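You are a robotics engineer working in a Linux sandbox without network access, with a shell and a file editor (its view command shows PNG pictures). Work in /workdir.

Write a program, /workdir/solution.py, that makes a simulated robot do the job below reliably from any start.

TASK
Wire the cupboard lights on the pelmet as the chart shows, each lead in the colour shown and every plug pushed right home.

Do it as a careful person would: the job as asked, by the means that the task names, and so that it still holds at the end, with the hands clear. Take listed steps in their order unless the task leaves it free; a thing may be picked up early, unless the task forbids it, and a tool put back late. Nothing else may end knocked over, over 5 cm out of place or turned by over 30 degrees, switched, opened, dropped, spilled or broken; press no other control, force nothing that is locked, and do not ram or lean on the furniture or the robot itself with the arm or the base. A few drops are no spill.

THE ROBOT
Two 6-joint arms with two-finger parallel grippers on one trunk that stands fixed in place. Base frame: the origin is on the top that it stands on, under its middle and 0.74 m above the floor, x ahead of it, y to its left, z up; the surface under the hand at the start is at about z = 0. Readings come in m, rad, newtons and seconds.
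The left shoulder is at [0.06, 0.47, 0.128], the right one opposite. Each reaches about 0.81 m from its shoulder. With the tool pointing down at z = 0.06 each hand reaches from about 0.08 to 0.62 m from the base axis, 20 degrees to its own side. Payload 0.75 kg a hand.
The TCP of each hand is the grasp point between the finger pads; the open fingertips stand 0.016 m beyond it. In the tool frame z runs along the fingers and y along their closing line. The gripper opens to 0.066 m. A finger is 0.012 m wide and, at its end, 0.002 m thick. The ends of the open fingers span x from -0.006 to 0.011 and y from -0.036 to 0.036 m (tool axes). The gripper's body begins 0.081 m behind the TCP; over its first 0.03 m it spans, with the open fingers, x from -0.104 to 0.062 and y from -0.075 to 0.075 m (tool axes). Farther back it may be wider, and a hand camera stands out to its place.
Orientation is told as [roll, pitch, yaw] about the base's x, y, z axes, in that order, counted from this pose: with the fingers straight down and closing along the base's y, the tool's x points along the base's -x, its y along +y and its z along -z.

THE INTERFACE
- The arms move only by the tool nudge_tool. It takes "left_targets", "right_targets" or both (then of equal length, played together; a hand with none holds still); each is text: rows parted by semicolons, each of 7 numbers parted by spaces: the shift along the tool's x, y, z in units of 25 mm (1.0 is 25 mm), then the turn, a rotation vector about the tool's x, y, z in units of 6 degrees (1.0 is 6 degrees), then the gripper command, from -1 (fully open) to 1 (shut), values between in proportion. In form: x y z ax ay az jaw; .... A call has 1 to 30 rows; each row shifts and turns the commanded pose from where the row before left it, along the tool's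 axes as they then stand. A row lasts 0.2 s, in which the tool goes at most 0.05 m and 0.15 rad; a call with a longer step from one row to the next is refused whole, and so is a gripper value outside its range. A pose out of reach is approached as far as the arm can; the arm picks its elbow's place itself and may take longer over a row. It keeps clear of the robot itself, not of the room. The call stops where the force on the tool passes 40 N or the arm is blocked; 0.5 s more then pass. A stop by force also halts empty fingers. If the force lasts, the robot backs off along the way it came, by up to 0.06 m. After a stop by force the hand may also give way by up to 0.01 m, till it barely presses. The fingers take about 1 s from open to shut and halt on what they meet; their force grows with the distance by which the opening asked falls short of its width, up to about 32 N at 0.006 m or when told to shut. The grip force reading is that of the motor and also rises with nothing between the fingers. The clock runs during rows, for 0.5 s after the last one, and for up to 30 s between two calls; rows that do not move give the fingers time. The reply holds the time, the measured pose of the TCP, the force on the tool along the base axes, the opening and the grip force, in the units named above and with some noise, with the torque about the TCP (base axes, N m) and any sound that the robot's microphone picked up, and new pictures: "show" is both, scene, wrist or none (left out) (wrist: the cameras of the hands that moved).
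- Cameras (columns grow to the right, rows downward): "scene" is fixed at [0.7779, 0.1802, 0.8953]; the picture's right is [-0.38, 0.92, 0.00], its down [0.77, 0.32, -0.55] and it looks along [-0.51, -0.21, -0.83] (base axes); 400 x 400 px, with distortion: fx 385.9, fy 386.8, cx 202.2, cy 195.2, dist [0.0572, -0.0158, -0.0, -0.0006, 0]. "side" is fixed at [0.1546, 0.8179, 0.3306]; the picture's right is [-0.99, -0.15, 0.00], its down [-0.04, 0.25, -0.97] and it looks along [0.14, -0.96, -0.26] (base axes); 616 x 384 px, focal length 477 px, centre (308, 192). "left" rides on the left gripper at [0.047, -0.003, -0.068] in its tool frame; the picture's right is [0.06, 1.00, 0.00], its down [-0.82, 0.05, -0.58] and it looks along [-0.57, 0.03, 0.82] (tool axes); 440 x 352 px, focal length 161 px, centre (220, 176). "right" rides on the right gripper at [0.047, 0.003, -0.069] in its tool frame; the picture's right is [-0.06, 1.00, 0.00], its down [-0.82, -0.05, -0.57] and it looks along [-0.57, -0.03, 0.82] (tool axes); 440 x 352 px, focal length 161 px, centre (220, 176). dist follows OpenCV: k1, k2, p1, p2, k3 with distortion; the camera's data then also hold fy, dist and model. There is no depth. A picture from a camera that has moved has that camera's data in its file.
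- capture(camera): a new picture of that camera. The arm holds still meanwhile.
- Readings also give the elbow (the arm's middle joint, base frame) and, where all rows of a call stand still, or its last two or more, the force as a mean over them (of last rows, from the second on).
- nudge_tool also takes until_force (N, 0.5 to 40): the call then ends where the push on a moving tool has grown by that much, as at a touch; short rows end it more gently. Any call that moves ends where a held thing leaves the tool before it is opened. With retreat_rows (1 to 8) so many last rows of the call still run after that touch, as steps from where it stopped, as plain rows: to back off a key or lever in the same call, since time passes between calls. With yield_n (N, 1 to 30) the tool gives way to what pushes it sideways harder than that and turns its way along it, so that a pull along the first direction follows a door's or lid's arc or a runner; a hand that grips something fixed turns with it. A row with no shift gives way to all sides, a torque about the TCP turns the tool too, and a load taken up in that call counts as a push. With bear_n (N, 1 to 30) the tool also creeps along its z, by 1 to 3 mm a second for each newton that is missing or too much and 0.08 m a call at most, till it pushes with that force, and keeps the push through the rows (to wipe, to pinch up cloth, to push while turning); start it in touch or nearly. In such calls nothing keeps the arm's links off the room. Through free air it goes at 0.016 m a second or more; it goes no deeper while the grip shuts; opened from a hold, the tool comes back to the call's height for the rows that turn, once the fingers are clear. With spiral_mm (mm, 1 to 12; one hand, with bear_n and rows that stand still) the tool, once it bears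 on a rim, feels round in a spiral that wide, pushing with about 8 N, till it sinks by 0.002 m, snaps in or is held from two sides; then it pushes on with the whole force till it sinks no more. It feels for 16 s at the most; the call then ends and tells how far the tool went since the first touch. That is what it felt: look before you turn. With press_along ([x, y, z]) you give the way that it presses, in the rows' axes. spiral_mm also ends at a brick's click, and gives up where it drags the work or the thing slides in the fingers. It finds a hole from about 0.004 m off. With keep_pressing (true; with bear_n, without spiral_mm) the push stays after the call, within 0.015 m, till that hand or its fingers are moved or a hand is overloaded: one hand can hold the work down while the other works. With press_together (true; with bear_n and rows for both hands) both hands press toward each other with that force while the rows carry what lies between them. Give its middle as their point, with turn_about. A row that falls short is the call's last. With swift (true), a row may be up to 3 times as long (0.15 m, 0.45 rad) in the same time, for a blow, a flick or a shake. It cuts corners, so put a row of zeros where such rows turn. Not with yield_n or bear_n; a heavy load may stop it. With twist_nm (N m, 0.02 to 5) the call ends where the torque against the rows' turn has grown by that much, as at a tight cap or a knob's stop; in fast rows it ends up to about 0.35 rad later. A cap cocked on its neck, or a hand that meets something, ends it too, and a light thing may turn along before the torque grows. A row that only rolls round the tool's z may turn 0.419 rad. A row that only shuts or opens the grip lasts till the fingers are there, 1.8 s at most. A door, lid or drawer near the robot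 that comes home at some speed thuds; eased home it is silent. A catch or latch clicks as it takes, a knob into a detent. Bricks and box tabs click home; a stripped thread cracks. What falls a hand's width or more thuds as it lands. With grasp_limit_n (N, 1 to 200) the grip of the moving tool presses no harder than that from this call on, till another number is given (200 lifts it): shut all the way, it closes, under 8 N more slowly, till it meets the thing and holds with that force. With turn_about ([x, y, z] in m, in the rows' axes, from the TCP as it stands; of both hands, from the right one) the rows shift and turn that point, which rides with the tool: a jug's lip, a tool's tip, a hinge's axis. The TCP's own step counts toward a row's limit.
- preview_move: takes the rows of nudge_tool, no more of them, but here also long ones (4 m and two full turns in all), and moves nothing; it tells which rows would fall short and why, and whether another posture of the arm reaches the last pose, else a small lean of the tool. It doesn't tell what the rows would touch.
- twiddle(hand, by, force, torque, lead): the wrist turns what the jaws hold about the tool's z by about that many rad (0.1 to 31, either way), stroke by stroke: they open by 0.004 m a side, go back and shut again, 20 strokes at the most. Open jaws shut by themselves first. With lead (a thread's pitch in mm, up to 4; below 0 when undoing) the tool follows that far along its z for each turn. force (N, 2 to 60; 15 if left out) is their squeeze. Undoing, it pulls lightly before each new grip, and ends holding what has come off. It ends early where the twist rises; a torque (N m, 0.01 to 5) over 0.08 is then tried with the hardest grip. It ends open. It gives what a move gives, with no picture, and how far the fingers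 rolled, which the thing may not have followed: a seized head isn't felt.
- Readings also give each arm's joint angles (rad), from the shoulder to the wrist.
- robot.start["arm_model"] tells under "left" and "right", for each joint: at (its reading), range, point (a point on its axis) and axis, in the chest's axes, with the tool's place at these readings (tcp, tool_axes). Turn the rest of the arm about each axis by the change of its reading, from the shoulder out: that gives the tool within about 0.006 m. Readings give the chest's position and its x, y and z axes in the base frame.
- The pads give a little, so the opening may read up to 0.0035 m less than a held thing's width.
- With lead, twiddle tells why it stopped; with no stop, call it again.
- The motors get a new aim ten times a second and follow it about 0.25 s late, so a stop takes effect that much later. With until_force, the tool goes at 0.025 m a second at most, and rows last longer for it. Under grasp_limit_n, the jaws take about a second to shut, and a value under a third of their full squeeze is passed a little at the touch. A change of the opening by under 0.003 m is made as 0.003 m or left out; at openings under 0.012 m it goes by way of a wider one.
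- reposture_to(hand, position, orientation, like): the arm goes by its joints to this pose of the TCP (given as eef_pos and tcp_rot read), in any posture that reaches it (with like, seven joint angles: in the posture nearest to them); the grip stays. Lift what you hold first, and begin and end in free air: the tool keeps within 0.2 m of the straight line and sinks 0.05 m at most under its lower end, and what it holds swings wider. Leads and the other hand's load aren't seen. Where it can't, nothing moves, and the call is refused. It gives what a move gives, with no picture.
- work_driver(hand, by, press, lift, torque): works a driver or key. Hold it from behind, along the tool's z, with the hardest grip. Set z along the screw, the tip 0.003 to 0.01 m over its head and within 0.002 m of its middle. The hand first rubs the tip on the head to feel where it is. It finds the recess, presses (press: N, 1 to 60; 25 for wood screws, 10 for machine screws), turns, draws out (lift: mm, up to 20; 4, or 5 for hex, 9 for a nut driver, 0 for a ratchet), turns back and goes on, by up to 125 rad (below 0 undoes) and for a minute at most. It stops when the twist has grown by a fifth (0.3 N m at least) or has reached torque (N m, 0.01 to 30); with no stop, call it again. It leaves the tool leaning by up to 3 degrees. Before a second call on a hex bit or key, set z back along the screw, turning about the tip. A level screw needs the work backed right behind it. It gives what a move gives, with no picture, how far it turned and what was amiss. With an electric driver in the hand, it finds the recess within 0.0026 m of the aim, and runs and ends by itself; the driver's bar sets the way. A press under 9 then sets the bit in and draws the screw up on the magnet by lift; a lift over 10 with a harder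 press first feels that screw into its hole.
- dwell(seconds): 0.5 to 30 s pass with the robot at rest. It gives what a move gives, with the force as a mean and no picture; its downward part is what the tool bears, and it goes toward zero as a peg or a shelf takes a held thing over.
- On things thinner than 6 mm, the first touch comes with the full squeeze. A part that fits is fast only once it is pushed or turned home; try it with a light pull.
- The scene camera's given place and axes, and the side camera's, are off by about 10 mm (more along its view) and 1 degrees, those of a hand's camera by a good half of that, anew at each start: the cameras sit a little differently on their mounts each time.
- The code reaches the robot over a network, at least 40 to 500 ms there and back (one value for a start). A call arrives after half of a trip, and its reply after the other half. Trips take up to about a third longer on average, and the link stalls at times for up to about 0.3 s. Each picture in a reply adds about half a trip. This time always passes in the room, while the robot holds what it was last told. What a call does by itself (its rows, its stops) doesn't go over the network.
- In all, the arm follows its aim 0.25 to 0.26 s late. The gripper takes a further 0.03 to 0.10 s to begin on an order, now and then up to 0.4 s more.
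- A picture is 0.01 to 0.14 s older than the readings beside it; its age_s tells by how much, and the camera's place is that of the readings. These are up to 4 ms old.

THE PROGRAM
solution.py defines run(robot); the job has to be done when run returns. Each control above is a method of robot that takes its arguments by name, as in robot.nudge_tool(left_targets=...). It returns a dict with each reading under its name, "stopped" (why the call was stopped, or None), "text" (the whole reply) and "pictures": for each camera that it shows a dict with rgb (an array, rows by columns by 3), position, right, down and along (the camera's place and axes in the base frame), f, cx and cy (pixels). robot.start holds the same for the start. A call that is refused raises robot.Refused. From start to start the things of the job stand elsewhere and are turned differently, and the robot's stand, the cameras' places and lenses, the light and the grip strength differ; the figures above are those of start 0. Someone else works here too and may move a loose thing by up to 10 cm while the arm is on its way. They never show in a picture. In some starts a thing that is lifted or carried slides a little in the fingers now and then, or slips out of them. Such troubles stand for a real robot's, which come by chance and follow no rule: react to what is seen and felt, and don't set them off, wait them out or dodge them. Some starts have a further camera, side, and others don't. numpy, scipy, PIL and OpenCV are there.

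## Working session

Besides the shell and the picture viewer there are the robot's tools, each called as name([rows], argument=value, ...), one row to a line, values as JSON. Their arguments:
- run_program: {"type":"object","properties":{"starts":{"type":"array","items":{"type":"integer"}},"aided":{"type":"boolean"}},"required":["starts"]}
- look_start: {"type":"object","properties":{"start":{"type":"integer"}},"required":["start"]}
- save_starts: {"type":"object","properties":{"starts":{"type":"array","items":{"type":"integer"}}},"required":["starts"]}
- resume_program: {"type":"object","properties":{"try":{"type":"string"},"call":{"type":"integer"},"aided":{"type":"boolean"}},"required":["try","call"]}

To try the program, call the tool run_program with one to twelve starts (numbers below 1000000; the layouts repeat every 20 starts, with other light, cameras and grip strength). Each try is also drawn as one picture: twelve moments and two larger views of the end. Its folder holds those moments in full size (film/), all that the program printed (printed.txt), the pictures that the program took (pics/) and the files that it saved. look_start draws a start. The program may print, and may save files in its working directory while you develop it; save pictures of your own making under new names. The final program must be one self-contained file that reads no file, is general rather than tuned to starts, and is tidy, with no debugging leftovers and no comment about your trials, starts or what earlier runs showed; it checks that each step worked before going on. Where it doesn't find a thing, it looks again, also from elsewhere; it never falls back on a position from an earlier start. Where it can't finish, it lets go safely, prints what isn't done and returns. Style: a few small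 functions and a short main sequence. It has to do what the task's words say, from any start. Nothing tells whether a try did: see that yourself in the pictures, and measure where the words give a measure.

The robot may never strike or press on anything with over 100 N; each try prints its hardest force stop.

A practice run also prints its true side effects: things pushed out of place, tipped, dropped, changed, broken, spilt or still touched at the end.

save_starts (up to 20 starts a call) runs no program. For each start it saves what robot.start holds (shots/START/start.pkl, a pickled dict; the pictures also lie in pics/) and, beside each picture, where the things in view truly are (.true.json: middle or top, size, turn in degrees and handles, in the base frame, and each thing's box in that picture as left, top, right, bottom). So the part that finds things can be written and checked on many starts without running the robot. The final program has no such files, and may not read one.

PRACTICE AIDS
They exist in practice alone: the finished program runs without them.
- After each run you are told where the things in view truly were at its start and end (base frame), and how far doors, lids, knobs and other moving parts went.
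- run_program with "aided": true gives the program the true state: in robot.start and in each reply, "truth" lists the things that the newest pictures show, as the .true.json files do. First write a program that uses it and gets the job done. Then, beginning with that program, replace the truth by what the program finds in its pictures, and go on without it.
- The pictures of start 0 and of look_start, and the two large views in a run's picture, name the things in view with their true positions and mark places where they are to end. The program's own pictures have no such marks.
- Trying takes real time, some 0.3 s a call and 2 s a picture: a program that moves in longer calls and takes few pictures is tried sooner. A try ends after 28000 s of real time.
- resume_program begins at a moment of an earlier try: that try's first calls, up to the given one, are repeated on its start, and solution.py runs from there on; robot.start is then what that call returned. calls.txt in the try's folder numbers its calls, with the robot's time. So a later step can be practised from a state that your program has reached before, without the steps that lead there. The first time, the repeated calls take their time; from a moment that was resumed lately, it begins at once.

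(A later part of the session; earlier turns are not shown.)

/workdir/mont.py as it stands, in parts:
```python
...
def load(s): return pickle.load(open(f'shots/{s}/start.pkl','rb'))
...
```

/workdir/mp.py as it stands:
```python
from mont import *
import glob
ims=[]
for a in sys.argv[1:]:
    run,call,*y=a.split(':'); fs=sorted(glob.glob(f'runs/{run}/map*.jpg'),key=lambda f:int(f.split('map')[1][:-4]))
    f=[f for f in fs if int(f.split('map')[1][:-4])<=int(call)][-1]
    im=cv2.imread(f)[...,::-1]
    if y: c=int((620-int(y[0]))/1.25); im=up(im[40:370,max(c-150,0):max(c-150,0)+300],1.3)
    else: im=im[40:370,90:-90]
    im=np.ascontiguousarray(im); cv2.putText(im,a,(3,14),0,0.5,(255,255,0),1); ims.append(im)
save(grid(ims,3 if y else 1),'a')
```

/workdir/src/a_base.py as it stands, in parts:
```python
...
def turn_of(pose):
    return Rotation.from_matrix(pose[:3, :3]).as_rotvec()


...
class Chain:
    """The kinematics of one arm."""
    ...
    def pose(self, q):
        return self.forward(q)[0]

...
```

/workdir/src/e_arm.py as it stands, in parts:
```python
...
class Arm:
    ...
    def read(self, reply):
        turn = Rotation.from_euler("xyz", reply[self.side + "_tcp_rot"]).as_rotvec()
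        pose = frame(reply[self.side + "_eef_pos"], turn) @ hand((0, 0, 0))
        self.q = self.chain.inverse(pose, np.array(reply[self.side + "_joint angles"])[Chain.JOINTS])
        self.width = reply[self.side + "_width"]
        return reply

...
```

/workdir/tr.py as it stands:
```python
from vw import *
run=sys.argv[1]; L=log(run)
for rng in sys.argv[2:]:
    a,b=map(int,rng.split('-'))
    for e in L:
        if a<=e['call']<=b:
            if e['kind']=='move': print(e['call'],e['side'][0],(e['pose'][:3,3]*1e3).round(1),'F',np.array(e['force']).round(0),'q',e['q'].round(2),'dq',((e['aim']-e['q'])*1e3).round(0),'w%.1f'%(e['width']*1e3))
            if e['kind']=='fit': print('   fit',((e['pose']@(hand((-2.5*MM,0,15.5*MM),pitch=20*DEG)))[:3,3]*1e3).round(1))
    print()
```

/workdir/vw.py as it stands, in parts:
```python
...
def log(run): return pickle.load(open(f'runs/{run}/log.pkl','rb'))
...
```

run_program(starts=[23,25,27,38,29,32,35,39,28,21])

```text
start 23: the program ran to its end; ended at 847 s after 487 calls; force stops 0; side effects: none; picture: runs/020_start23/film.png
truly, at the start (base frame, m): red lead middle [0.21, 0.327, 0.003]; red plug middle [0.319, 0.376, 0.007], turned -79.0 degrees; red plug middle [0.329, 0.321, 0.007], turned -79.0 degrees; blue lead middle [0.299, 0.236, 0.003]; blue plug middle [0.408, 0.29, 0.007], turned -77.0 degrees; blue plug middle [0.421, 0.236, 0.007], turned -77.0 degrees; red lead middle [0.308, 0.093, 0.003]; red plug middle [0.424, 0.12, 0.007], turned -90.0 degrees; red plug middle [0.424, 0.064, 0.007], turned -90.0 degrees; white lead middle [0.237, -0.002, 0.003]; white plug middle [0.349, 0.044, 0.007], turned -81.0 degrees; white plug middle [0.358, -0.011, 0.007], turned -81.0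 degrees; white lead middle [0.256, -0.128, 0.003]; white plug middle [0.374, -0.101, 0.007], turned -91.0 degrees; white plug middle [0.374, -0.157, 0.007], turned -91.0 degrees; blue lead middle [0.255, -0.274, 0.003]
truly, at the end (base frame, m): red lead middle [0.21, 0.327, 0.003]; red plug middle [0.319, 0.376, 0.007], turned -79.0 degrees; red plug middle [0.329, 0.321, 0.007], turned -79.0 degrees; blue lead middle [0.294, 0.174, 0.003]; blue plug middle [0.409, 0.289, 0.007], turned -55.0 degrees; blue plug middle [0.383, 0.05, 0.007], turned -123.0 degrees; red lead middle [0.326, 0.038, 0.01]; red plug middle [0.425, 0.119, 0.007], turned -75.0 degrees; red plug middle [0.452, -0.004, 0.034], turned -90.0 degrees; white lead middle [0.338, -0.007, 0.016]; white plug middle [0.454, 0.046, 0.034], turned -88.0 degrees; white plug middle [0.454, -0.04, 0.034], turned -90.0 degrees; white lead middle [0.337, -0.116, 0.016]; white plug middle [0.452, -0.076, 0.034], turned -90.0 degrees; white plug middle [0.454, -0.163, 0.034], turned -90.0 degrees; blue lead middle [0.338, -0.234, 0.015]
free {0, 1, 2, 3}
calls 392 robot s 846 real s 1507

start 25: the program ran to its end; ended at 970 s after 511 calls; force stops 0; side effects: none; picture: runs/020_start25/film.png
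truly, at the start (base frame, m): red lead middle [0.129, 0.319, 0.003]; red plug middle [0.241, 0.361, 0.007], turned -83.0 degrees; red plug middle [0.248, 0.306, 0.007], turned -83.0 degrees; blue lead middle [0.13, 0.233, 0.003]; blue plug middle [0.25, 0.255, 0.007], turned -93.0 degrees; blue plug middle [0.247, 0.199, 0.007], turned -93.0 degrees; red lead middle [0.121, 0.136, 0.003]; red plug middle [0.241, 0.136, 0.007], turned -103.0 degrees; red plug middle [0.228, 0.082, 0.007], turned -103.0 degrees; white lead middle [0.19, 0.009, 0.003]; white plug middle [0.31, 0.029, 0.007], turned -94.0 degrees; white plug middle [0.306, -0.027, 0.007], turned -94.0 degrees; white lead middle [0.172, -0.079, 0.003]; white plug middle [0.292, -0.068, 0.007], turned -98.0 degrees; white plug middle [0.284, -0.123, 0.007], turned -98.0 degrees; blue lead middle [0.052, -0.162, 0.003]
truly, at the end (base frame, m): red lead middle [0.237, 0.274, 0.015]; red plug middle [0.351, 0.314, 0.033], turned -89.0 degrees; red plug middle [0.351, 0.248, 0.033], turned -89.0 degrees; blue lead middle [0.237, 0.11, 0.017]; blue plug middle [0.354, 0.147, 0.034], turned -91.0 degrees; blue plug middle [0.354, 0.083, 0.034], turned -90.0 degrees; red lead middle [0.247, 0.101, 0.016]; red plug middle [0.351, 0.212, 0.034], turned -89.0 degrees; red plug middle [0.352, -0.004, 0.034], turned -90.0 degrees; white lead middle [0.238, 0.008, 0.015]; white plug middle [0.354, 0.047, 0.034], turned -90.0 degrees; white plug middle [0.354, -0.04, 0.034], turned -90.0 degrees; white lead middle [0.165, -0.077, 0.003]; white plug middle [0.281, -0.057, 0.007], turned -97.0 degrees; white plug middle [0.284, -0.123, 0.007], turned -100.0 degrees; blue lead middle [0.052, -0.162, 0.003]
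free {9, 10, 11, 12, 13}
calls 427 robot s 969 real s 1687

start 27: the program ran to its end; ended at 1140 s after 590 calls; force stops 0; side effects: none; picture: runs/020_start27/film.png
truly, at the start (base frame, m): red lead middle [0.247, 0.308, 0.003]; red plug middle [0.342, 0.38, 0.007], turned -66.0 degrees; red plug middle [0.364, 0.329, 0.007], turned -66.0 degrees; blue lead middle [0.263, 0.155, 0.003]; blue plug middle [0.356, 0.231, 0.007], turned -66.0 degrees; blue plug middle [0.383, 0.182, 0.007], turned -64.0 degrees; red lead middle [0.224, 0.104, 0.004]; red plug middle [0.343, 0.115, 0.007], turned -98.0 degrees; red plug middle [0.335, 0.059, 0.007], turned -98.0 degrees; white lead middle [0.299, -0.044, 0.003]; white plug middle [0.408, 0.008, 0.007], turned -78.0 degrees; white plug middle [0.42, -0.046, 0.007], turned -78.0 degrees; white lead middle [0.298, -0.161, 0.003]; white plug middle [0.401, -0.097, 0.007], turned -71.0 degrees; white plug middle [0.418, -0.15, 0.007], turned -73.0 degrees; blue lead middle [0.285, -0.223, 0.003]
truly, at the end (base frame, m): red lead middle [0.337, 0.289, 0.015]; red plug middle [0.451, 0.314, 0.034], turned -90.0 degrees; red plug middle [0.451, 0.248, 0.033], turned -89.0 degrees; blue lead middle [0.359, 0.073, 0.013]; blue plug middle [0.454, 0.146, 0.034], turned -90.0 degrees; blue plug middle [0.454, 0.083, 0.034], turned -90.0 degrees; red lead middle [0.347, 0.102, 0.016]; red plug middle [0.451, 0.212, 0.033], turned -90.0 degrees; red plug middle [0.452, -0.004, 0.034], turned -90.0 degrees; white lead middle [0.338, 0.0, 0.016]; white plug middle [0.454, 0.047, 0.034], turned -90.0 degrees; white plug middle [0.454, -0.04, 0.034], turned -90.0 degrees; white lead middle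 [0.341, -0.138, 0.015]; white plug middle [0.454, -0.076, 0.034], turned -90.0 degrees; white plug middle [0.454, -0.163, 0.034], turned -90.0 degrees; blue lead middle [0.338, -0.227, 0.015]
free set()
calls 590 robot s 1140 real s 2036

start 38: the program ran to its end; ended at 1306 s after 583 calls; force stops 0; side effects: none; picture: runs/020_start38/film.png
truly, at the start (base frame, m): red lead middle [0.295, 0.401, 0.003]; red plug middle [0.408, 0.361, 0.007], turned -123.0 degrees; red plug middle [0.377, 0.314, 0.007], turned -123.0 degrees; blue lead middle [0.21, 0.178, 0.003]; blue plug middle [0.313, 0.242, 0.007], turned -71.0 degrees; blue plug middle [0.331, 0.189, 0.007], turned -71.0 degrees; red lead middle [0.3, 0.161, 0.003]; red plug middle [0.407, 0.201, 0.007], turned -79.0 degrees; red plug middle [0.418, 0.146, 0.007], turned -79.0 degrees; white lead middle [0.264, -0.011, 0.003]; white plug middle [0.363, 0.058, 0.007], turned -68.0 degrees; white plug middle [0.384, 0.006, 0.007], turned -68.0 degrees; white lead middle [0.21, -0.06, 0.003]; white plug middle [0.331, -0.068, 0.007], turned -106.0 degrees; white plug middle [0.315, -0.122, 0.007], turned -107.0 degrees; blue lead middle [0.258, -0.232, 0.003]
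truly, at the end (base frame, m): red lead middle [0.337, 0.283, 0.016]; red plug middle [0.452, 0.314, 0.034], turned -90.0 degrees; red plug middle [0.452, 0.248, 0.034], turned -90.0 degrees; blue lead middle [0.342, 0.089, 0.017]; blue plug middle [0.453, 0.146, 0.034], turned -89.0 degrees; blue plug middle [0.454, 0.083, 0.034], turned -90.0 degrees; red lead middle [0.348, 0.11, 0.015]; red plug middle [0.452, 0.212, 0.034], turned -89.0 degrees; red plug middle [0.452, -0.004, 0.034], turned -91.0 degrees; white lead middle [0.341, -0.017, 0.015]; white plug middle [0.453, 0.047, 0.034], turned -90.0 degrees; white plug middle [0.454, -0.04, 0.034], turned -90.0 degrees; white lead middle [0.338, -0.113, 0.016]; white plug middle [0.454, -0.076, 0.034], turned -90.0 degrees; white plug middle [0.454, -0.163, 0.034], turned -90.0 degrees; blue lead middle [0.337, -0.231, 0.015]
free set()
calls 583 robot s 1306 real s 2145

start 29: the program ran to its end; ended at 1524 s after 662 calls; force stops 0; side effects: none; picture: runs/020_start29/film.png
truly, at the start (base frame, m): red lead middle [0.272, 0.421, 0.003]; red plug middle [0.39, 0.403, 0.007], turned -112.0 degrees; red plug middle [0.368, 0.351, 0.007], turned -112.0 degrees; blue lead middle [0.221, 0.185, 0.003]; blue plug middle [0.314, 0.262, 0.007], turned -62.0 degrees; blue plug middle [0.34, 0.212, 0.007], turned -62.0 degrees; red lead middle [0.216, 0.073, 0.003]; red plug middle [0.335, 0.059, 0.007], turned -112.0 degrees; red plug middle [0.314, 0.006, 0.007], turned -111.0 degrees; white lead middle [0.281, -0.01, 0.003]; white plug middle [0.401, 0.009, 0.007], turned -95.0 degrees; white plug middle [0.397, -0.047, 0.007], turned -94.0 degrees; white lead middle [0.246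, -0.135, 0.003]; white plug middle [0.358, -0.091, 0.007], turned -82.0 degrees; white plug middle [0.367, -0.146, 0.007], turned -85.0 degrees; blue lead middle [0.294, -0.164, 0.003]
truly, at the end (base frame, m): red lead middle [0.337, 0.275, 0.015]; red plug middle [0.451, 0.314, 0.033], turned -90.0 degrees; red plug middle [0.451, 0.248, 0.034], turned -89.0 degrees; blue lead middle [0.356, 0.08, 0.012]; blue plug middle [0.454, 0.146, 0.034], turned -90.0 degrees; blue plug middle [0.454, 0.083, 0.034], turned -90.0 degrees; red lead middle [0.354, 0.087, 0.019]; red plug middle [0.451, 0.212, 0.033], turned -89.0 degrees; red plug middle [0.452, -0.004, 0.034], turned -89.0 degrees; white lead middle [0.367, -0.068, 0.02]; white plug middle [0.454, -0.163, 0.034], turned -91.0 degrees; white plug middle [0.454, -0.076, 0.034], turned 31.0 degrees; white lead middle [0.343, -0.016, 0.018]; white plug middle [0.454, 0.047, 0.034], turned -90.0 degrees; white plug middle [0.454, -0.04, 0.034], turned -89.0 degrees; blue lead middle [0.377, -0.155, 0.015]
free set()
calls 662 robot s 1524 real s 2635

start 32: the program ran to its end; ended at 1041 s after 514 calls; force stops 0; side effects: none; picture: runs/020_start32/film.png
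truly, at the start (base frame, m): red lead middle [0.11, 0.301, 0.004]; red plug middle [0.197, 0.369, 0.007], turned -76.0 degrees; red plug middle [0.241, 0.308, 0.007], turned -72.0 degrees; blue lead middle [0.162, 0.251, 0.003]; blue plug middle [0.29, 0.241, 0.007], turned -110.0 degrees; blue plug middle [0.254, 0.175, 0.007], turned -107.0 degrees; red lead middle [0.24, 0.185, 0.003]; red plug middle [0.358, 0.184, 0.007], turned -106.0 degrees; red plug middle [0.346, 0.129, 0.007], turned -104.0 degrees; white lead middle [0.232, 0.038, 0.003]; white plug middle [0.353, 0.031, 0.007], turned -106.0 degrees; white plug middle [0.338, -0.022, 0.007], turned -106.0 degrees; white lead middle [0.214, -0.103, 0.003]; white plug middle [0.333, -0.081, 0.007], turned -93.0 degrees; white plug middle [0.331, -0.137, 0.007], turned -93.0 degrees; blue lead middle [0.213, -0.229, 0.003]
truly, at the end (base frame, m): red lead middle [0.287, 0.273, 0.015]; red plug middle [0.401, 0.314, 0.034], turned -89.0 degrees; red plug middle [0.401, 0.248, 0.033], turned -90.0 degrees; blue lead middle [0.287, 0.109, 0.016]; blue plug middle [0.404, 0.146, 0.034], turned -90.0 degrees; blue plug middle [0.404, 0.083, 0.034], turned -90.0 degrees; red lead middle [0.297, 0.105, 0.016]; red plug middle [0.401, 0.212, 0.033], turned -89.0 degrees; red plug middle [0.402, -0.004, 0.034], turned -90.0 degrees; white lead middle [0.288, 0.007, 0.015]; white plug middle [0.404, 0.047, 0.034], turned -90.0 degrees; white plug middle [0.404, -0.04, 0.034], turned -90.0 degrees; white lead middle [0.288, -0.115, 0.016]; white plug middle [0.404, -0.076, 0.034], turned -90.0 degrees; white plug middle [0.403, -0.163, 0.034], turned -90.0 degrees; blue lead middle [0.288, -0.226, 0.015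]
free set()
calls 514 robot s 1040 real s 1862

start 35: the program ran to its end; ended at 1298 s after 586 calls; force stops 0; side effects: none; picture: runs/020_start35/film.png
truly, at the start (base frame, m): red lead middle [0.274, 0.332, 0.003]; red plug middle [0.366, 0.409, 0.007], turned -64.0 degrees; red plug middle [0.391, 0.358, 0.007], turned -64.0 degrees; blue lead middle [0.255, 0.173, 0.003]; blue plug middle [0.361, 0.239, 0.007], turned -68.0 degrees; blue plug middle [0.372, 0.187, 0.007], turned -70.0 degrees; red lead middle [0.201, 0.013, 0.004]; red plug middle [0.311, 0.064, 0.007], turned -76.0 degrees; red plug middle [0.319, 0.008, 0.007], turned -81.0 degrees; white lead middle [0.281, 0.088, 0.004]; white plug middle [0.398, 0.099, 0.007], turned -101.0 degrees; white plug middle [0.398, 0.042, 0.007], turned -99.0 degrees; white lead middle [0.288, -0.036, 0.003]; white plug middle [0.406, -0.06, 0.007], turned -116.0 degrees; white plug middle [0.382, -0.111, 0.007], turned -115.0 degrees; blue lead middle [0.254, -0.236, 0.003]
truly, at the end (base frame, m): red lead middle [0.35, 0.253, 0.014]; red plug middle [0.451, 0.314, 0.033], turned -89.0 degrees; red plug middle [0.45, 0.248, 0.033], turned -90.0 degrees; blue lead middle [0.357, 0.082, 0.013]; blue plug middle [0.454, 0.146, 0.034], turned -90.0 degrees; blue plug middle [0.453, 0.083, 0.034], turned -91.0 degrees; red lead middle [0.349, 0.101, 0.016]; red plug middle [0.452, 0.212, 0.034], turned -89.0 degrees; red plug middle [0.452, -0.004, 0.034], turned -90.0 degrees; white lead middle [0.418, 0.114, 0.036]; white plug middle [0.423, 0.115, 0.016], turned 144.0 degrees; white plug middle [0.454, -0.039, 0.034], turned -92.0 degrees; white lead middle [0.338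, -0.121, 0.016]; white plug middle [0.454, -0.076, 0.034], turned -90.0 degrees; white plug middle [0.454, -0.163, 0.034], turned -90.0 degrees; blue lead middle [0.337, -0.236, 0.015]
free set()
calls 586 robot s 1297 real s 2320

start 39: the program ran to its end; ended at 1589 s after 753 calls; force stops 2, the hardest at 41 N; side effects: none; picture: runs/020_start39/film.png
truly, at the start (base frame, m): red lead middle [0.114, 0.221, 0.004]; red plug middle [0.214, 0.287, 0.007], turned -70.0 degrees; red plug middle [0.232, 0.234, 0.007], turned -70.0 degrees; blue lead middle [0.194, 0.21, 0.003]; blue plug middle [0.304, 0.261, 0.007], turned -78.0 degrees; blue plug middle [0.316, 0.207, 0.007], turned -78.0 degrees; red lead middle [0.167, 0.122, 0.003]; red plug middle [0.287, 0.155, 0.007], turned -83.0 degrees; red plug middle [0.278, 0.099, 0.007], turned -84.0 degrees; white lead middle [0.158, 0.047, 0.003]; white plug middle [0.273, 0.036, 0.007], turned -111.0 degrees; white plug middle [0.266, -0.017, 0.007], turned -111.0 degrees; white lead middle [0.117, -0.126, 0.003]; white plug middle [0.23, -0.081, 0.007], turned -81.0 degrees; white plug middle [0.238, -0.136, 0.007], turned -81.0 degrees; blue lead middle [0.099, -0.241, 0.004]
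truly, at the end (base frame, m): red lead middle [0.116, 0.219, 0.004]; red plug middle [0.202, 0.306, 0.007], turned -57.0 degrees; red plug middle [0.239, 0.23, 0.007], turned -74.0 degrees; blue lead middle [0.181, 0.236, 0.004]; blue plug middle [0.261, 0.354, 0.007], turned -58.0 degrees; blue plug middle [0.315, 0.206, 0.007], turned -74.0 degrees; red lead middle [0.214, 0.044, 0.011]; red plug middle [0.288, 0.154, 0.007], turned -64.0 degrees; red plug middle [0.351, -0.004, 0.033], turned -90.0 degrees; white lead middle [0.22, -0.02, 0.01]; white plug middle [0.309, 0.062, 0.007], turned -68.0 degrees; white plug middle [0.354, -0.04, 0.034], turned -90.0 degrees; white lead middle [0.238, -0.124, 0.016]; white plug middle [0.354, -0.076, 0.034], turned -90.0 degrees; white plug middle [0.354, -0.163, 0.034], turned -90.0 degrees; blue lead middle [0.237, -0.236, 0.015]
free {0, 1, 2, 3, 4, 5}
calls 753 robot s 1589 real s 2925

start 28: the program ran to its end; ended at 1399 s after 712 calls; force stops 9, the hardest at 47 N; side effects: none; picture: runs/020_start28/film.png
truly, at the start (base frame, m): red lead middle [0.193, 0.296, 0.003]; red plug middle [0.311, 0.313, 0.007], turned -96.0 degrees; red plug middle [0.306, 0.257, 0.007], turned -96.0 degrees; blue lead middle [0.162, 0.095, 0.003]; blue plug middle [0.278, 0.121, 0.007], turned -90.0 degrees; blue plug middle [0.282, 0.063, 0.007], turned -90.0 degrees; red lead middle [0.238, 0.043, 0.003]; red plug middle [0.343, 0.087, 0.007], turned -88.0 degrees; red plug middle [0.362, 0.032, 0.007], turned -81.0 degrees; white lead middle [0.233, -0.058, 0.003]; white plug middle [0.359, -0.048, 0.007], turned -93.0 degrees; white plug middle [0.339, -0.101, 0.007], turned -97.0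 degrees; white lead middle [0.237, -0.145, 0.003]; white plug middle [0.353, -0.151, 0.007], turned -107.0 degrees; white plug middle [0.346, -0.207, 0.007], turned -110.0 degrees; blue lead middle [0.205, -0.267, 0.003]
truly, at the end (base frame, m): red lead middle [0.287, 0.224, 0.015]; red plug middle [0.401, 0.264, 0.033], turned -89.0 degrees; red plug middle [0.401, 0.198, 0.033], turned -90.0 degrees; blue lead middle [0.29, 0.05, 0.014]; blue plug middle [0.404, 0.096, 0.034], turned -90.0 degrees; blue plug middle [0.404, 0.033, 0.034], turned -90.0 degrees; red lead middle [0.329, 0.059, 0.019]; red plug middle [0.401, 0.161, 0.034], turned -87.0 degrees; red plug middle [0.401, -0.054, 0.034], turned -91.0 degrees; white lead middle [0.288, -0.05, 0.015]; white plug middle [0.404, -0.003, 0.034], turned -90.0 degrees; white plug middle [0.404, -0.09, 0.034], turned -90.0 degrees; white lead middle [0.288, -0.171, 0.016]; white plug middle [0.404, -0.126, 0.034], turned -90.0 degrees; white plug middle [0.404, -0.213, 0.034], turned -90.0 degrees; blue lead middle [0.288, -0.275, 0.015]
free set()
calls 712 robot s 1398 real s 2781

start 21: the program ran to its end; ended at 1256 s after 549 calls; force stops 0; side effects: none; picture: runs/020_start21/film.png
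truly, at the start (base frame, m): red lead middle [0.181, 0.303, 0.003]; red plug middle [0.273, 0.379, 0.007], turned -64.0 degrees; red plug middle [0.297, 0.329, 0.007], turned -64.0 degrees; blue lead middle [0.096, 0.204, 0.004]; blue plug middle [0.206, 0.254, 0.007], turned -79.0 degrees; blue plug middle [0.217, 0.198, 0.007], turned -79.0 degrees; red lead middle [0.167, 0.165, 0.003]; red plug middle [0.284, 0.141, 0.007], turned -115.0 degrees; red plug middle [0.26, 0.09, 0.007], turned -115.0 degrees; white lead middle [0.161, -0.035, 0.003]; white plug middle [0.274, 0.009, 0.007], turned -82.0 degrees; white plug middle [0.282, -0.046, 0.007], turned -82.0 degrees; white lead middle [0.176, -0.159, 0.003]; white plug middle [0.288, -0.109, 0.007], turned -79.0 degrees; white plug middle [0.297, -0.165, 0.007], turned -80.0 degrees; blue lead middle [0.103, -0.23, 0.003]
truly, at the end (base frame, m): red lead middle [0.237, 0.275, 0.015]; red plug middle [0.351, 0.314, 0.033], turned -90.0 degrees; red plug middle [0.351, 0.248, 0.033], turned -90.0 degrees; blue lead middle [0.243, 0.089, 0.018]; blue plug middle [0.354, 0.146, 0.034], turned -90.0 degrees; blue plug middle [0.354, 0.083, 0.034], turned -90.0 degrees; red lead middle [0.248, 0.102, 0.016]; red plug middle [0.351, 0.212, 0.034], turned -90.0 degrees; red plug middle [0.352, -0.004, 0.034], turned -90.0 degrees; white lead middle [0.238, 0.0, 0.015]; white plug middle [0.354, 0.047, 0.034], turned -90.0 degrees; white plug middle [0.354, -0.04, 0.034], turned -90.0 degrees; white lead middle [0.238, -0.12, 0.016]; white plug middle [0.354, -0.076, 0.034], turned -90.0 degrees; white plug middle [0.354, -0.163, 0.034], turned -90.0 degrees; blue lead middle [0.238, -0.225, 0.015]
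free set()
calls 549 robot s 1256 real s 2140
```

```bash
cd /workdir; python sm.py -b 020_start{23,25} | cut -c1-330 | awk 'NR<9 || /==/ || (f&&c++<5){print} /start25/{f=1}'; grep -h SETBACK runs/020_start2{3,5}/notes.txt | cut -d' ' -f2- | cut -c1-250 | sort | uniq -c | sort -rn | head -5
```

```text
== 020_start23
42 w(371,-101,0)>8r0 E2.0,0,-1 P13:9 [61 stopped in row 6 (right hand): the arm was bl] P18:11 [62 stopped in row 6 (right hand): the arm was bl] P23:13! R-0.6,-0.4,-0.4
75 w(369,-157,-6)>10r0 E4.0,-1,-1 P18:10 [96 stopped in row 5 (right hand): the arm was bl] P27:15! R0.7,-0.4,-0.9
178 w(349,42,12)>5l0 E3.5,-1,-0 P13:10 [199 stopped in row 6 (left hand): the arm was blo] P23:16! R2.2,-0.6,-0.8
345 b(411,235,18)>4l0 E3.5,-0,-1 P13:9 [364 stopped in row 6 (left hand): the arm was blo] P23:14! R-0.8,-1.0,-1.3 pop [368 row 1 steps farther than a row can; nothing m] [369 row 1 steps farther than a row can; nothing m] [369 row 1 steps farther than a row can; nothing m] [369 row 1 steps farther than a row can; nothing m] [36
369 r(425,120,12)>2l0 [369 row 1 steps farther than a row can; nothing m] [371 row 1 steps farther than a row can; nothing m] [371 row 1 steps farther than a row can; nothing m] [371 row 1 steps farther than a row can; nothing m] [371 row 1 steps farther than a row can; nothing m] [371 row 1 steps farther than a row can; nothing
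371 b(405,290,12)>3l0 [371 row 1 steps farther than a row can; nothing m] [373 row 1 steps farther than a row can; nothing m] [373 row 1 steps farther than a row can; nothing m] [373 row 1 steps farther than a row can; nothing m] [373 row 1 steps farther than a row can; nothing m] [373 row 1 steps farther than a row can; nothing
373 r(390,110,18)>2l0 [373 row 1 steps farther than a row can; nothing m] [375 row 1 steps farther than a row can; nothing m] [375 row 1 steps farther than a row can; nothing m] [375 row 1 steps farther than a row can; nothing m] [375 row 1 steps farther than a row can; nothing m] [375 row 1 steps farther than a row can; nothing
== 020_start25
76 w(307,-29,-6)>7r0 E4.1,-1,-1 P13:12 [97 stopped in row 6 (right hand): the arm was bl] P18:15! R1.0,-0.9,-1.1
110 r(230,84,-12)>6l0 E1.8,-0,-1 P13:6 [129 stopped in row 6 (left hand): the arm was blo] P18:10! R0.7,-0.4,-0.7
142 w(294,-71,-12)>8r0 E3.8,-0,-1 P18:15! R-6.5,-0.5,-1.7 pop [166 row 1 steps farther than a row can; nothing m] [167 row 1 steps farther than a row can; nothing m] [167 row 1 steps farther than a row can; nothing m] [167 row 1 steps farther than a row can; nothing m] [167 row 1 steps farther than a row can; nothing m]
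167 w(288,-129,-12)>13r0 [167 row 1 steps farther than a row can; nothing m] [169 row 1 steps farther than a row can; nothing m] [169 row 1 steps farther than a row can; nothing m] [169 row 1 steps farther than a row can; nothing m] [169 row 1 steps farther than a row can; nothing m] [169 row 1 steps farther than a row can; noth
169 w(288,-129,-12)>13r0 [169 row 1 steps farther than a row can; nothing m] [171 row 1 steps farther than a row can; nothing m] [171 row 1 steps farther than a row can; nothing m] [171 row 1 steps farther than a row can; nothing m] [171 row 1 steps farther than a row can; nothing m] [171 row 1 steps farther than a row can; noth
    179 SETBACK row 1 steps farther than a row can; nothing moved
      4 SETBACK the fingers hold the wrong thing
      4 SETBACK stopped in row 6 (left hand): the arm was blocked; the commanded pose is now the measured one
      3 SETBACK stopped in row 6 (right hand): the arm was blocked; the commanded pose is now the measured one
      1 SETBACK the plug isn't there
```

```bash
cd /workdir && python sm.py -b 020_start{27,38,29,32,21} | cut -c1-260; python sm.py 020_start35 | cut -c1-260
```

```text
== 020_start27
42 w(429,-50,12)>7r0 E1.3,1,-1 P13:9 [61 stopped in row 6 (right hand): the arm was bl] P18:10 [62 stopped in row 6 (right hand): the arm was bl] P27:15! [64 stopped in row 1 (right hand): the arm was bl]
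76 w(406,-101,18)>8r0 E3.5,-1,-1 P13:9 [97 stopped in row 6 (right hand): the arm was bl] P23:15! R0.8,-0.3,-0.8
111 w(426,-155,18)>10r0 E0.6,3,-1 P7:1 E3.3,-1,-1 P18:9 [141 stopped in row 6 (right hand): the arm was bl] P27:15! R0.9,-0.8,-0.6
191 b(432,-200,-12)>11r0 <197 landed [-0.201 1.955 5.254]> E3.7,0,-0 P18:14! R0.6,-0.2,-0.6
260 w(300,-375,-72)>13r0 E3.5,-0,-1 P31:15! R2.2,-1.0,-0.4
328 w(415,0,6)>5l0 E2.1,-1,-0 P13:10 [349 stopped in row 6 (left hand): the arm was blo] P23:15! R1.2,-0.5,-0.8
363 r(338,57,-6)>6r5 <368 landed [0.535 1.162 4.643]> <370 landed [-0.174 0.198 3.763]> E2.4,0,0 P13:6 [388 stopped in row 6 (right hand): the arm was bl] P18:10! R1.5,-0.6,-0.6
401 r(378,325,36)>1l0 c0.58 <404 tow [347. 303.] [346. 265.]> w1.7
428 r(354,248,-24)>1l0 c0.65 <431 tow [325. 261.] [300. 238.]> w1.4
488 b(395,177,48)>4l0 E3.6,-0,-1 P13:9 [507 stopped in row 6 (left hand): the arm was blo] P23:15! R1.3,-0.5,-1.0
== 020_start38
177 w(339,-49,6)>8r0 E3.6,-0,-0 P13:10 [196 stopped in row 6 (right hand): the arm was bl] P18:14! R0.8,-0.4,-0.3
241 w(360,57,36)>5l0 E3.1,-0,-0 P13:8 [261 stopped in row 6 (left hand): the arm was blo] P18:10 [262 stopped in row 6 (left hand): the arm was blo] P23:13! R-0.5,-0.3,-0.3
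340 w(375,-366,-42)>13r0 s0.42 E4.6,-0,-0 P18:13! R0.3,-0.7,-0.3
439 b(334,182,18)>4l0 c0.59 <442 tow [275. 163.] [262. 192.]> w1.0
465 b(310,239,12)>3l0 c0.58 <468 tow [268. 229.] [224. 259.]> w1.6
523 b(239,266,84)>3l0 c0.58 <526 tow [235. 228.] [200. 231.]> w1.3
== 020_start29
42 b(408,-196,-30)>11r0 s0.49 E3.1,-1,-1 P23:15! R0.8,-1.2,-0.5
141 r(346,-54,-6)>6r5 s0.43 c0.32 E2.8,0,-1 P13:6 [160 stopped in row 5 (right hand): the arm was bl] P23:11! R1.6,-0.4,-1.5
174 w(360,-90,12)>5r20 c0.54 <177 tow [325. -97.] [ 314. -125.]> <183 landed [1.419 1.216 3.595]> w4.0
203 w(341,-129,-6)>5r20 c0.46 <206 tow [ 306. -124.] [ 291. -129.]> w1.4
228 w(359,-154,18)>7r0 c0.43 <231 tow [ 308. -171.] [ 308. -201.]> w2.9 pop
318 b(348,218,90)>4l0 E3.3,-1,-1 P13:10 [338 stopped in row 6 (left hand): the arm was blo] P23:15! R1.6,-0.6,-1.4
418 r(343,61,42)>2l0 c0.63 <421 tow [295. 22.] [251. 30.]> w1.1
479 w(312,-200,6)>7r0 c0.46 <482 tow [ 278. -204.] [ 269. -178.]> w2.5
503 w(294,-125,12)>5r20 E1.7,0,-0 P7:7 [521 stopped in row 6 (right hand): the arm was bl] P13:9 [522 stopped in row 6 (right hand): the arm was bl] P18:13! R0.9,-0.0,-1.0
535 w(348,-172,-42)>7r0 c0.37 E2.4,-0,-0 P13:10 [554 stopped in row 6 (right hand): the arm was bl] P18:14! R1.0,-1.0,-1.2
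567 w(334,-337,-24)>9r0 [570 the plug isn't there]
581 w(334,-337,-24)>9r0 E3.8,0,-0 P18:12 [602 stopped in row 4 (right hand): the arm was bl] P23:14! R0.7,-0.6,-1.0
615 w(315,-385,-72)>13r0 [618 the plug isn't there]
629 w(315,-385,-72)>13r0 T1.0 s0.39 E3.2,0,-0 P23:16! R3.2,-0.7,-0.8
== 020_start32
76 b(324,-261,0)>12r0 E0.9,3,-2 P7:1 E3.1,-1,-2 P27:15! R2.1,-1.2,0.5
153 w(359,30,-18)>5l0 E3.0,0,-1 P13:10 [173 stopped in row 6 (left hand): the arm was blo] P18:12 [174 stopped in row 6 (left hand): the arm was blo] P23:15! R1.5,-0.7,-1.5
187 w(341,-25,-18)>7r0 E4.0,0,-1 P13:10 [206 stopped in row 6 (right hand): the arm was bl] P18:15! R1.6,-0.8,-0.7
219 w(336,-80,0)>8r0 E4.0,-0,-1 P13:11 [238 stopped in row 6 (right hand): the arm was bl] P18:14! R1.4,-0.7,-0.9
251 w(331,-138,-6)>10r0 E1.9,-0,-1 P23:13 [272 stopped in row 4 (right hand): the arm was bl] P27:14! R1.3,-1.1,-1.8
350 r(345,134,-12)>6l0 E2.1,-0,-0 P13:6 [369 stopped in row 5 (left hand): the arm was blo] P23:10! R0.8,-0.3,-0.7
== 020_start21
74 w(284,-45,12)>7r0 E1.4,0,-0 P13:9 [93 stopped in row 5 (right hand): the arm was bl] P23:14! R-0.3,-0.4,-0.2
171 r(261,94,-24)>6l0 E1.6,-0,-1 P13:10 [191 stopped in row 5 (left hand): the arm was blo] P18:11! R1.2,-0.5,-1.3
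268 b(214,254,54)>3l0 c0.58 <271 tow [194. 224.] [151. 226.]> w1.8
426 b(149,245,48)>3l0 c0.57 <429 tow [126. 219.] [ 96. 239.]> w1.8
== 020_start35

42 w(383,-112,-24)>10r0 E2.1,0,-1 P18:15! R0.9,-0.7,-0.3
74 w(413,-62,0)>8r0 E4.3,0,-1 P18:15! [94 stopped in row 1 (right hand): the arm was bl]
106 w(399,40,-6)>7r0 <112 landed [0.865 2.111 4.105]> <117 landed [0.267 1.236 3.427]> <122 landed [1.456 3.975 5.754]> [122 something is in the fingers' way] <125 tow [361. 45.] [358. 71.]> [126 out of reach] [128 out of reach]
136 w(401,41,-6)>7l20 E3.4,-1,-0 P13:12 [155 stopped in row 4 (left hand): the arm was blo] P18:16! R1.8,-1.1,-0.9
168 w(417,99,12)>5l0 E3.6,0,-0 P13:9 [188 stopped in row 6 (left hand): the arm was blo] P18:11 [189 stopped in row 6 (left hand): the arm was blo] P23:15! R1.1,-0.3,-1.0
202 b(370,-260,6)>12r0 E2.5,-0,-1 P23:14! R0.2,0.0,-0.6
235 b(369,-206,0)>11r0 E3.9,-1,-1 P18:14! R0.1,-1.1,-0.5
268 w(345,-341,-18)>9r0 E2.0,1,-1 P18:11 [290 stopped in row 5 (right hand): the arm was bl] P27:16! R2.0,-0.9,-0.5
304 w(335,-392,-60)>13r0 E4.2,1,-1 P27:16! R2.4,-0.4,-1.0
338 r(321,4,24)>6r5 E3.0,0,-0 P13:10! R0.9,-0.5,-0.9
369 r(370,408,24)>0l0 E3.3,-0,-0 P13:9! R0.2,-0.6,-0.6
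400 b(360,239,24)>3l0 E3.8,0,-1 P23:15! R1.2,0.0,-0.9
435 r(399,358,48)>1l0 E2.6,-0,-1 P18:9! R-0.1,-0.4,-0.9
467 b(389,189,60)>4l0 E3.2,-0,-0 P13:10 [486 stopped in row 6 (left hand): the arm was blo] P18:13! R-0.2,0.0,-0.7
499 r(339,45,6)>2l0 s0.47 c0.71 <502 tow [277. 20.] [242. 39.]> w2.5 pop
525 r(275,32,36)>2l0 T1.0 c0.79 <528 tow [240. 6.] [229. 41.]> w3.2
551 r(259,37,24)>2l0 E4.5,-0,0 P23:14! R3.7,-0.6,-1.9
```

```bash
cd /workdir && sed -i "s/'w%.1f'%(e\['width'\]\*1e3))/'sag',(e['sag']*1e3).round(0)[:3],'w%.1f'%(e['width']*1e3))/; s/'q',e\['q'\].round(2),//" tr.py && python tr.py 020_start25 159-167; python tr.py 020_start23 362-369; grep -E "^(16[2-6]) " runs/020_start25/notes.txt | cut -c1-300 | head -8; sed -n 160,170p runs/020_start25/calls.txt
```

```text
159 r [333.3 -74.2  45.8] F [-4. -6.  0.] dq [ -5.  -4. -26.  -5.   6.  -0.] sag [  0. -17. -13.] w11.8
160 r [340.2 -74.   45.2] F [-5. -8.  0.] dq [ -6.  -5. -27.  -5.   6.  -1.] sag [ -1. -16. -16.] w11.8
161 r [345.1 -74.7  45.5] F [-10.  -4.  -0.] dq [-50.  -7. -27. -15.  12.   5.] sag [ -1. -16. -16.] w11.8
162 r [347.9 -74.5  46. ] F [-18.  -2.  -1.] dq [-99.  -7. -25. -38.  -1.   8.] sag [ -1. -16. -16.] w11.8
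163 r [351.6 -74.2  45.8] F [-26.  -4.   0.] dq [-130.  -10.  -27.  -48.   -2.    5.] sag [ -1. -16. -16.] w11.8
164 r [343.9 -73.7  45.9] F [12. -9.  4.] dq [-16. -14. -17.  -9. -17. -22.] sag [ -1. -16. -16.] w11.8
165 r [282.4 -40.   43.7] F [ 1.  2. -2.] dq [-133.  -16.  -16.  -49.   -4.   12.] sag [ -1. -16. -16.] w11.8
166 r [282.3 -40.1  43.8] F [ 2.  6. -0.] dq [-133.  -15.  -16.  -49.   -4.    7.] sag [ -1. -16. -16.] w27.0
167 r [275.8 -41.7  98.2] F [-1. -1. -5.] dq [-127.  -25.  -25.  -52.   -5.    8.] sag [ -1. -16. -16.] w65.7

362 l [438.3  82.6  47.9] F [-11.   4.  -2.] dq [-51.  -6. -23. -15.   4.   2.] sag [  0. -18.  -7.] w11.7
363 l [441.3  82.7  48.2] F [-17.   1.   1.] dq [-96.  -9. -22. -28.  -4.   7.] sag [  0. -18.  -7.] w11.7
364 l [442.8  82.3  48.2] F [-1.  0.  3.] dq [  0. -18.  -7.  -2.  -6.  -1.] sag [  0. -18.  -7.] w11.7
365 l [446.8  82.9  48.4] F [-27.   5.  -1.] dq [-128.  -15.  -24.  -46.  -26.   10.] sag [  0. -18.  -7.] w11.7
366 l [444.9  82.   48.4] F [21.  0.  1.] dq [ -3. -20.  -3.  -5. -15.   6.] sag [  0. -18.  -7.] w11.7
367 l [430.3  77.3  47.7] F [ 9. -0. -1.] dq [-20. -13. -12. -28. -32.  -2.] sag [  0. -18.  -7.] w12.1
368 l [381.2  37.4  45.4] F [-2.  1. -0.] dq [-131.  -14.  -14.  -51.  -29.   13.] sag [  0. -18.  -7.] w26.9
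369 l [373.8  39.8  91.8] F [ 1. -1. -4.] dq [-126.  -39.  -15.  -43.  -27.    3.] sag [  0. -18.  -7.] w65.9

162 press 13 [11.315 -0.306 -0.928] False
163    >> None ['heard: snap']
163 press 18 [14.944 -0.126 -1.129] True
164 relaxed [-6.491 -0.45  -1.711]
165    >> None ['heard: pop']
166 SETBACK row 1 steps farther than a row can; nothing moved
160 345.6 s nudge_tool
161 347.5 s nudge_tool
162 349.3 s nudge_tool
163 351.2 s nudge_tool
164 353.2 s nudge_tool
165 354.7 s nudge_tool
166 355.9 s nudge_tool
167 357.8 s nudge_tool
168 371.9 s nudge_tool
169 373.0 s nudge_tool
170 385.6 s nudge_tool
```

```bash
cd /workdir && cat > t.py <<'E'
from vw import *
S=pickle.load(open('shots/0/start.pkl','rb')); C={s:Chain(S,s) for s in ('left','right')}
R=[]
for run in sorted(glob.glob('runs/020_*')+glob.glob('runs/018_*')):
    run=run[5:]; L=[e for e in log(run) if e['kind']=='move']
    N=open(f'runs/{run}/notes.txt').read()
    for a,b in zip(L,L[1:]):
        ch=C[a['side']]; A,Q=ch.pose(a['aim']),ch.pose(a['q'])
        d=np.linalg.norm(A[:3,3]-Q[:3,3])
        if d>0.055:
            blk=f"\n{b['call']}    >> stopped in row 1" in N
            pull=b['force'][0]>8
            R.append((d*1e3,np.linalg.norm(turn_of(A@np.linalg.inv(Q)))*1e3,abs(a['aim']-a['q'])[0]*1e3,blk,pull,run,a['call']))
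R.sort(reverse=True)
for r in R[:22]: print('%.0f %.0f %.0f'%r[:3],*r[3:])
print(len(R),[ '%.0f %s %s %s'%(r[0],*r[4:]) for r in R[22:] if r[3] or r[4]])
E
python t.py
```

```text
350 728 606 False False 020_start23 391
350 728 606 False False 020_start23 390
349 728 606 False False 020_start23 389
349 728 606 False False 020_start23 388
349 728 605 False False 020_start23 387
349 728 605 False False 020_start23 386
349 727 605 False False 020_start23 385
348 725 605 False False 020_start23 384
348 725 605 False False 020_start23 383
313 532 622 False False 020_start25 178
312 534 621 False False 020_start25 344
312 534 621 False False 020_start25 343
312 534 621 False False 020_start25 394
312 534 621 False False 020_start25 393
312 534 621 False False 020_start25 392
312 534 621 False False 020_start25 391
312 528 623 False False 020_start25 177
312 528 623 False False 020_start25 176
89 140 130 False False 020_start29 161
86 137 128 False False 020_start38 295
86 133 128 False False 020_start23 165
86 134 133 False False 020_start27 350
266 ['85 False 020_start27 63', '80 True 020_start23 365', '79 False 020_start35 93', '73 True 020_start25 163']
```

```bash
cd /workdir && cat >> t.py <<'E'
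print()
for pre in ('018','020'):
    X=np.array([r[:3] for r in R if r[5][:3]==pre and r[0]<120]); print(pre,len(X),np.percentile(X,[50,90,99,100],axis=0).round(0).T.tolist())
# presses that ended blocked: what was the offset asked for?  use the previous unblocked ones for the limit
import re
for run in ('020_start23','020_start27','020_start32'):
    L=[e for e in log(run) if e['kind']=='move']; N=open(f'runs/{run}/notes.txt').read(); o=[]
    for a in L:
        m=re.search(r'\n%d press (\d+) .*(True|False)'%a['call'],N)
        if m and int(m.group(1))>=18 and f"\n{a['call']}    >> stopped" not in N:
            ch=C[a['side']]; o.append('%.0f/%.0f%s'%(np.linalg.norm(ch.pose(a['aim'])[:3,3]-ch.pose(a['q'])[:3,3])*1e3,abs(a['aim']-a['q'])[0]*1e3,'!' if m.group(2)=='True' else ''))
    print(run,' '.join(o))
E
python t.py | tail -6
```

```text
018 116 [[60.0, 67.0, 71.0, 72.0], [99.0, 108.0, 118.0, 129.0], [97.0, 102.0, 104.0, 105.0]]
020 132 [[69.0, 80.0, 86.0, 89.0], [122.0, 134.0, 140.0, 147.0], [120.0, 129.0, 133.0, 133.0]]
020_start23 61/107 73/127! 84/129! 86/128! 82/127! 40/72 49/89 58/107! 52/97 64/120! 73/123! 30/43 35/56! 80/128!
020_start27 85/127! 80/128! 59/108 73/128! 40/75 50/96 56/108! 49/90! 72/122! 28/44 35/56 41/68 44/72! 33/56 39/68! 86/133! 63/112! 80/129! 48/88! 43/81 52/99!
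020_start32 47/94 60/121 64/128! 37/73 46/93 47/96! 44/88 53/109! 55/107 67/131 69/124! 26/44 32/54! 85/126! 73/127! 59/115 67/128! 37/78 48/100! 30/52 35/66!
```

```bash
cd /workdir && python sm.py 020_start29 | cut -c1-60 | head -12 | tr '\n' ';'; python mp.py 020_start29:42:-100 020_start29:141:-100 020_start29:228:-100 020_start29:254:-100 020_start29:503:-100 020_start29:629:-100 020_start35:499:70 020_start35:525:70 020_start35:551:70
```

```text
== 020_start29;;42 b(408,-196,-30)>11r0 s0.49 E3.1,-1,-1 P23:15! R0.8,-1.2,-;75 w(395,11,-6)>10r0 E3.3,-0,-1 P18:15! R1.0,-0.7,-1.1;107 b(375,-251,-18)>12r0 E3.6,-0,-1 P27:14! R1.1,-1.2,-1.0;141 r(346,-54,-6)>6r5 s0.43 c0.32 E2.8,0,-1 P13:6 [160 stopp;174 w(360,-90,12)>5r20 c0.54 <177 tow [325. -97.] [ 314. -12;203 w(341,-129,-6)>5r20 c0.46 <206 tow [ 306. -124.] [ 291. ;228 w(359,-154,18)>7r0 c0.43 <231 tow [ 308. -171.] [ 308. -;252 w(421,-60,18)>8r0 E5.2,0,-0 P13:15! R2.1,-0.7,-1.3;285 b(307,256,24)>3l0 E2.6,-1,-1 P23:16! R1.6,-0.2,-1.4;318 b(348,218,90)>4l0 E3.3,-1,-1 P13:10 [338 stopped in row ;
```

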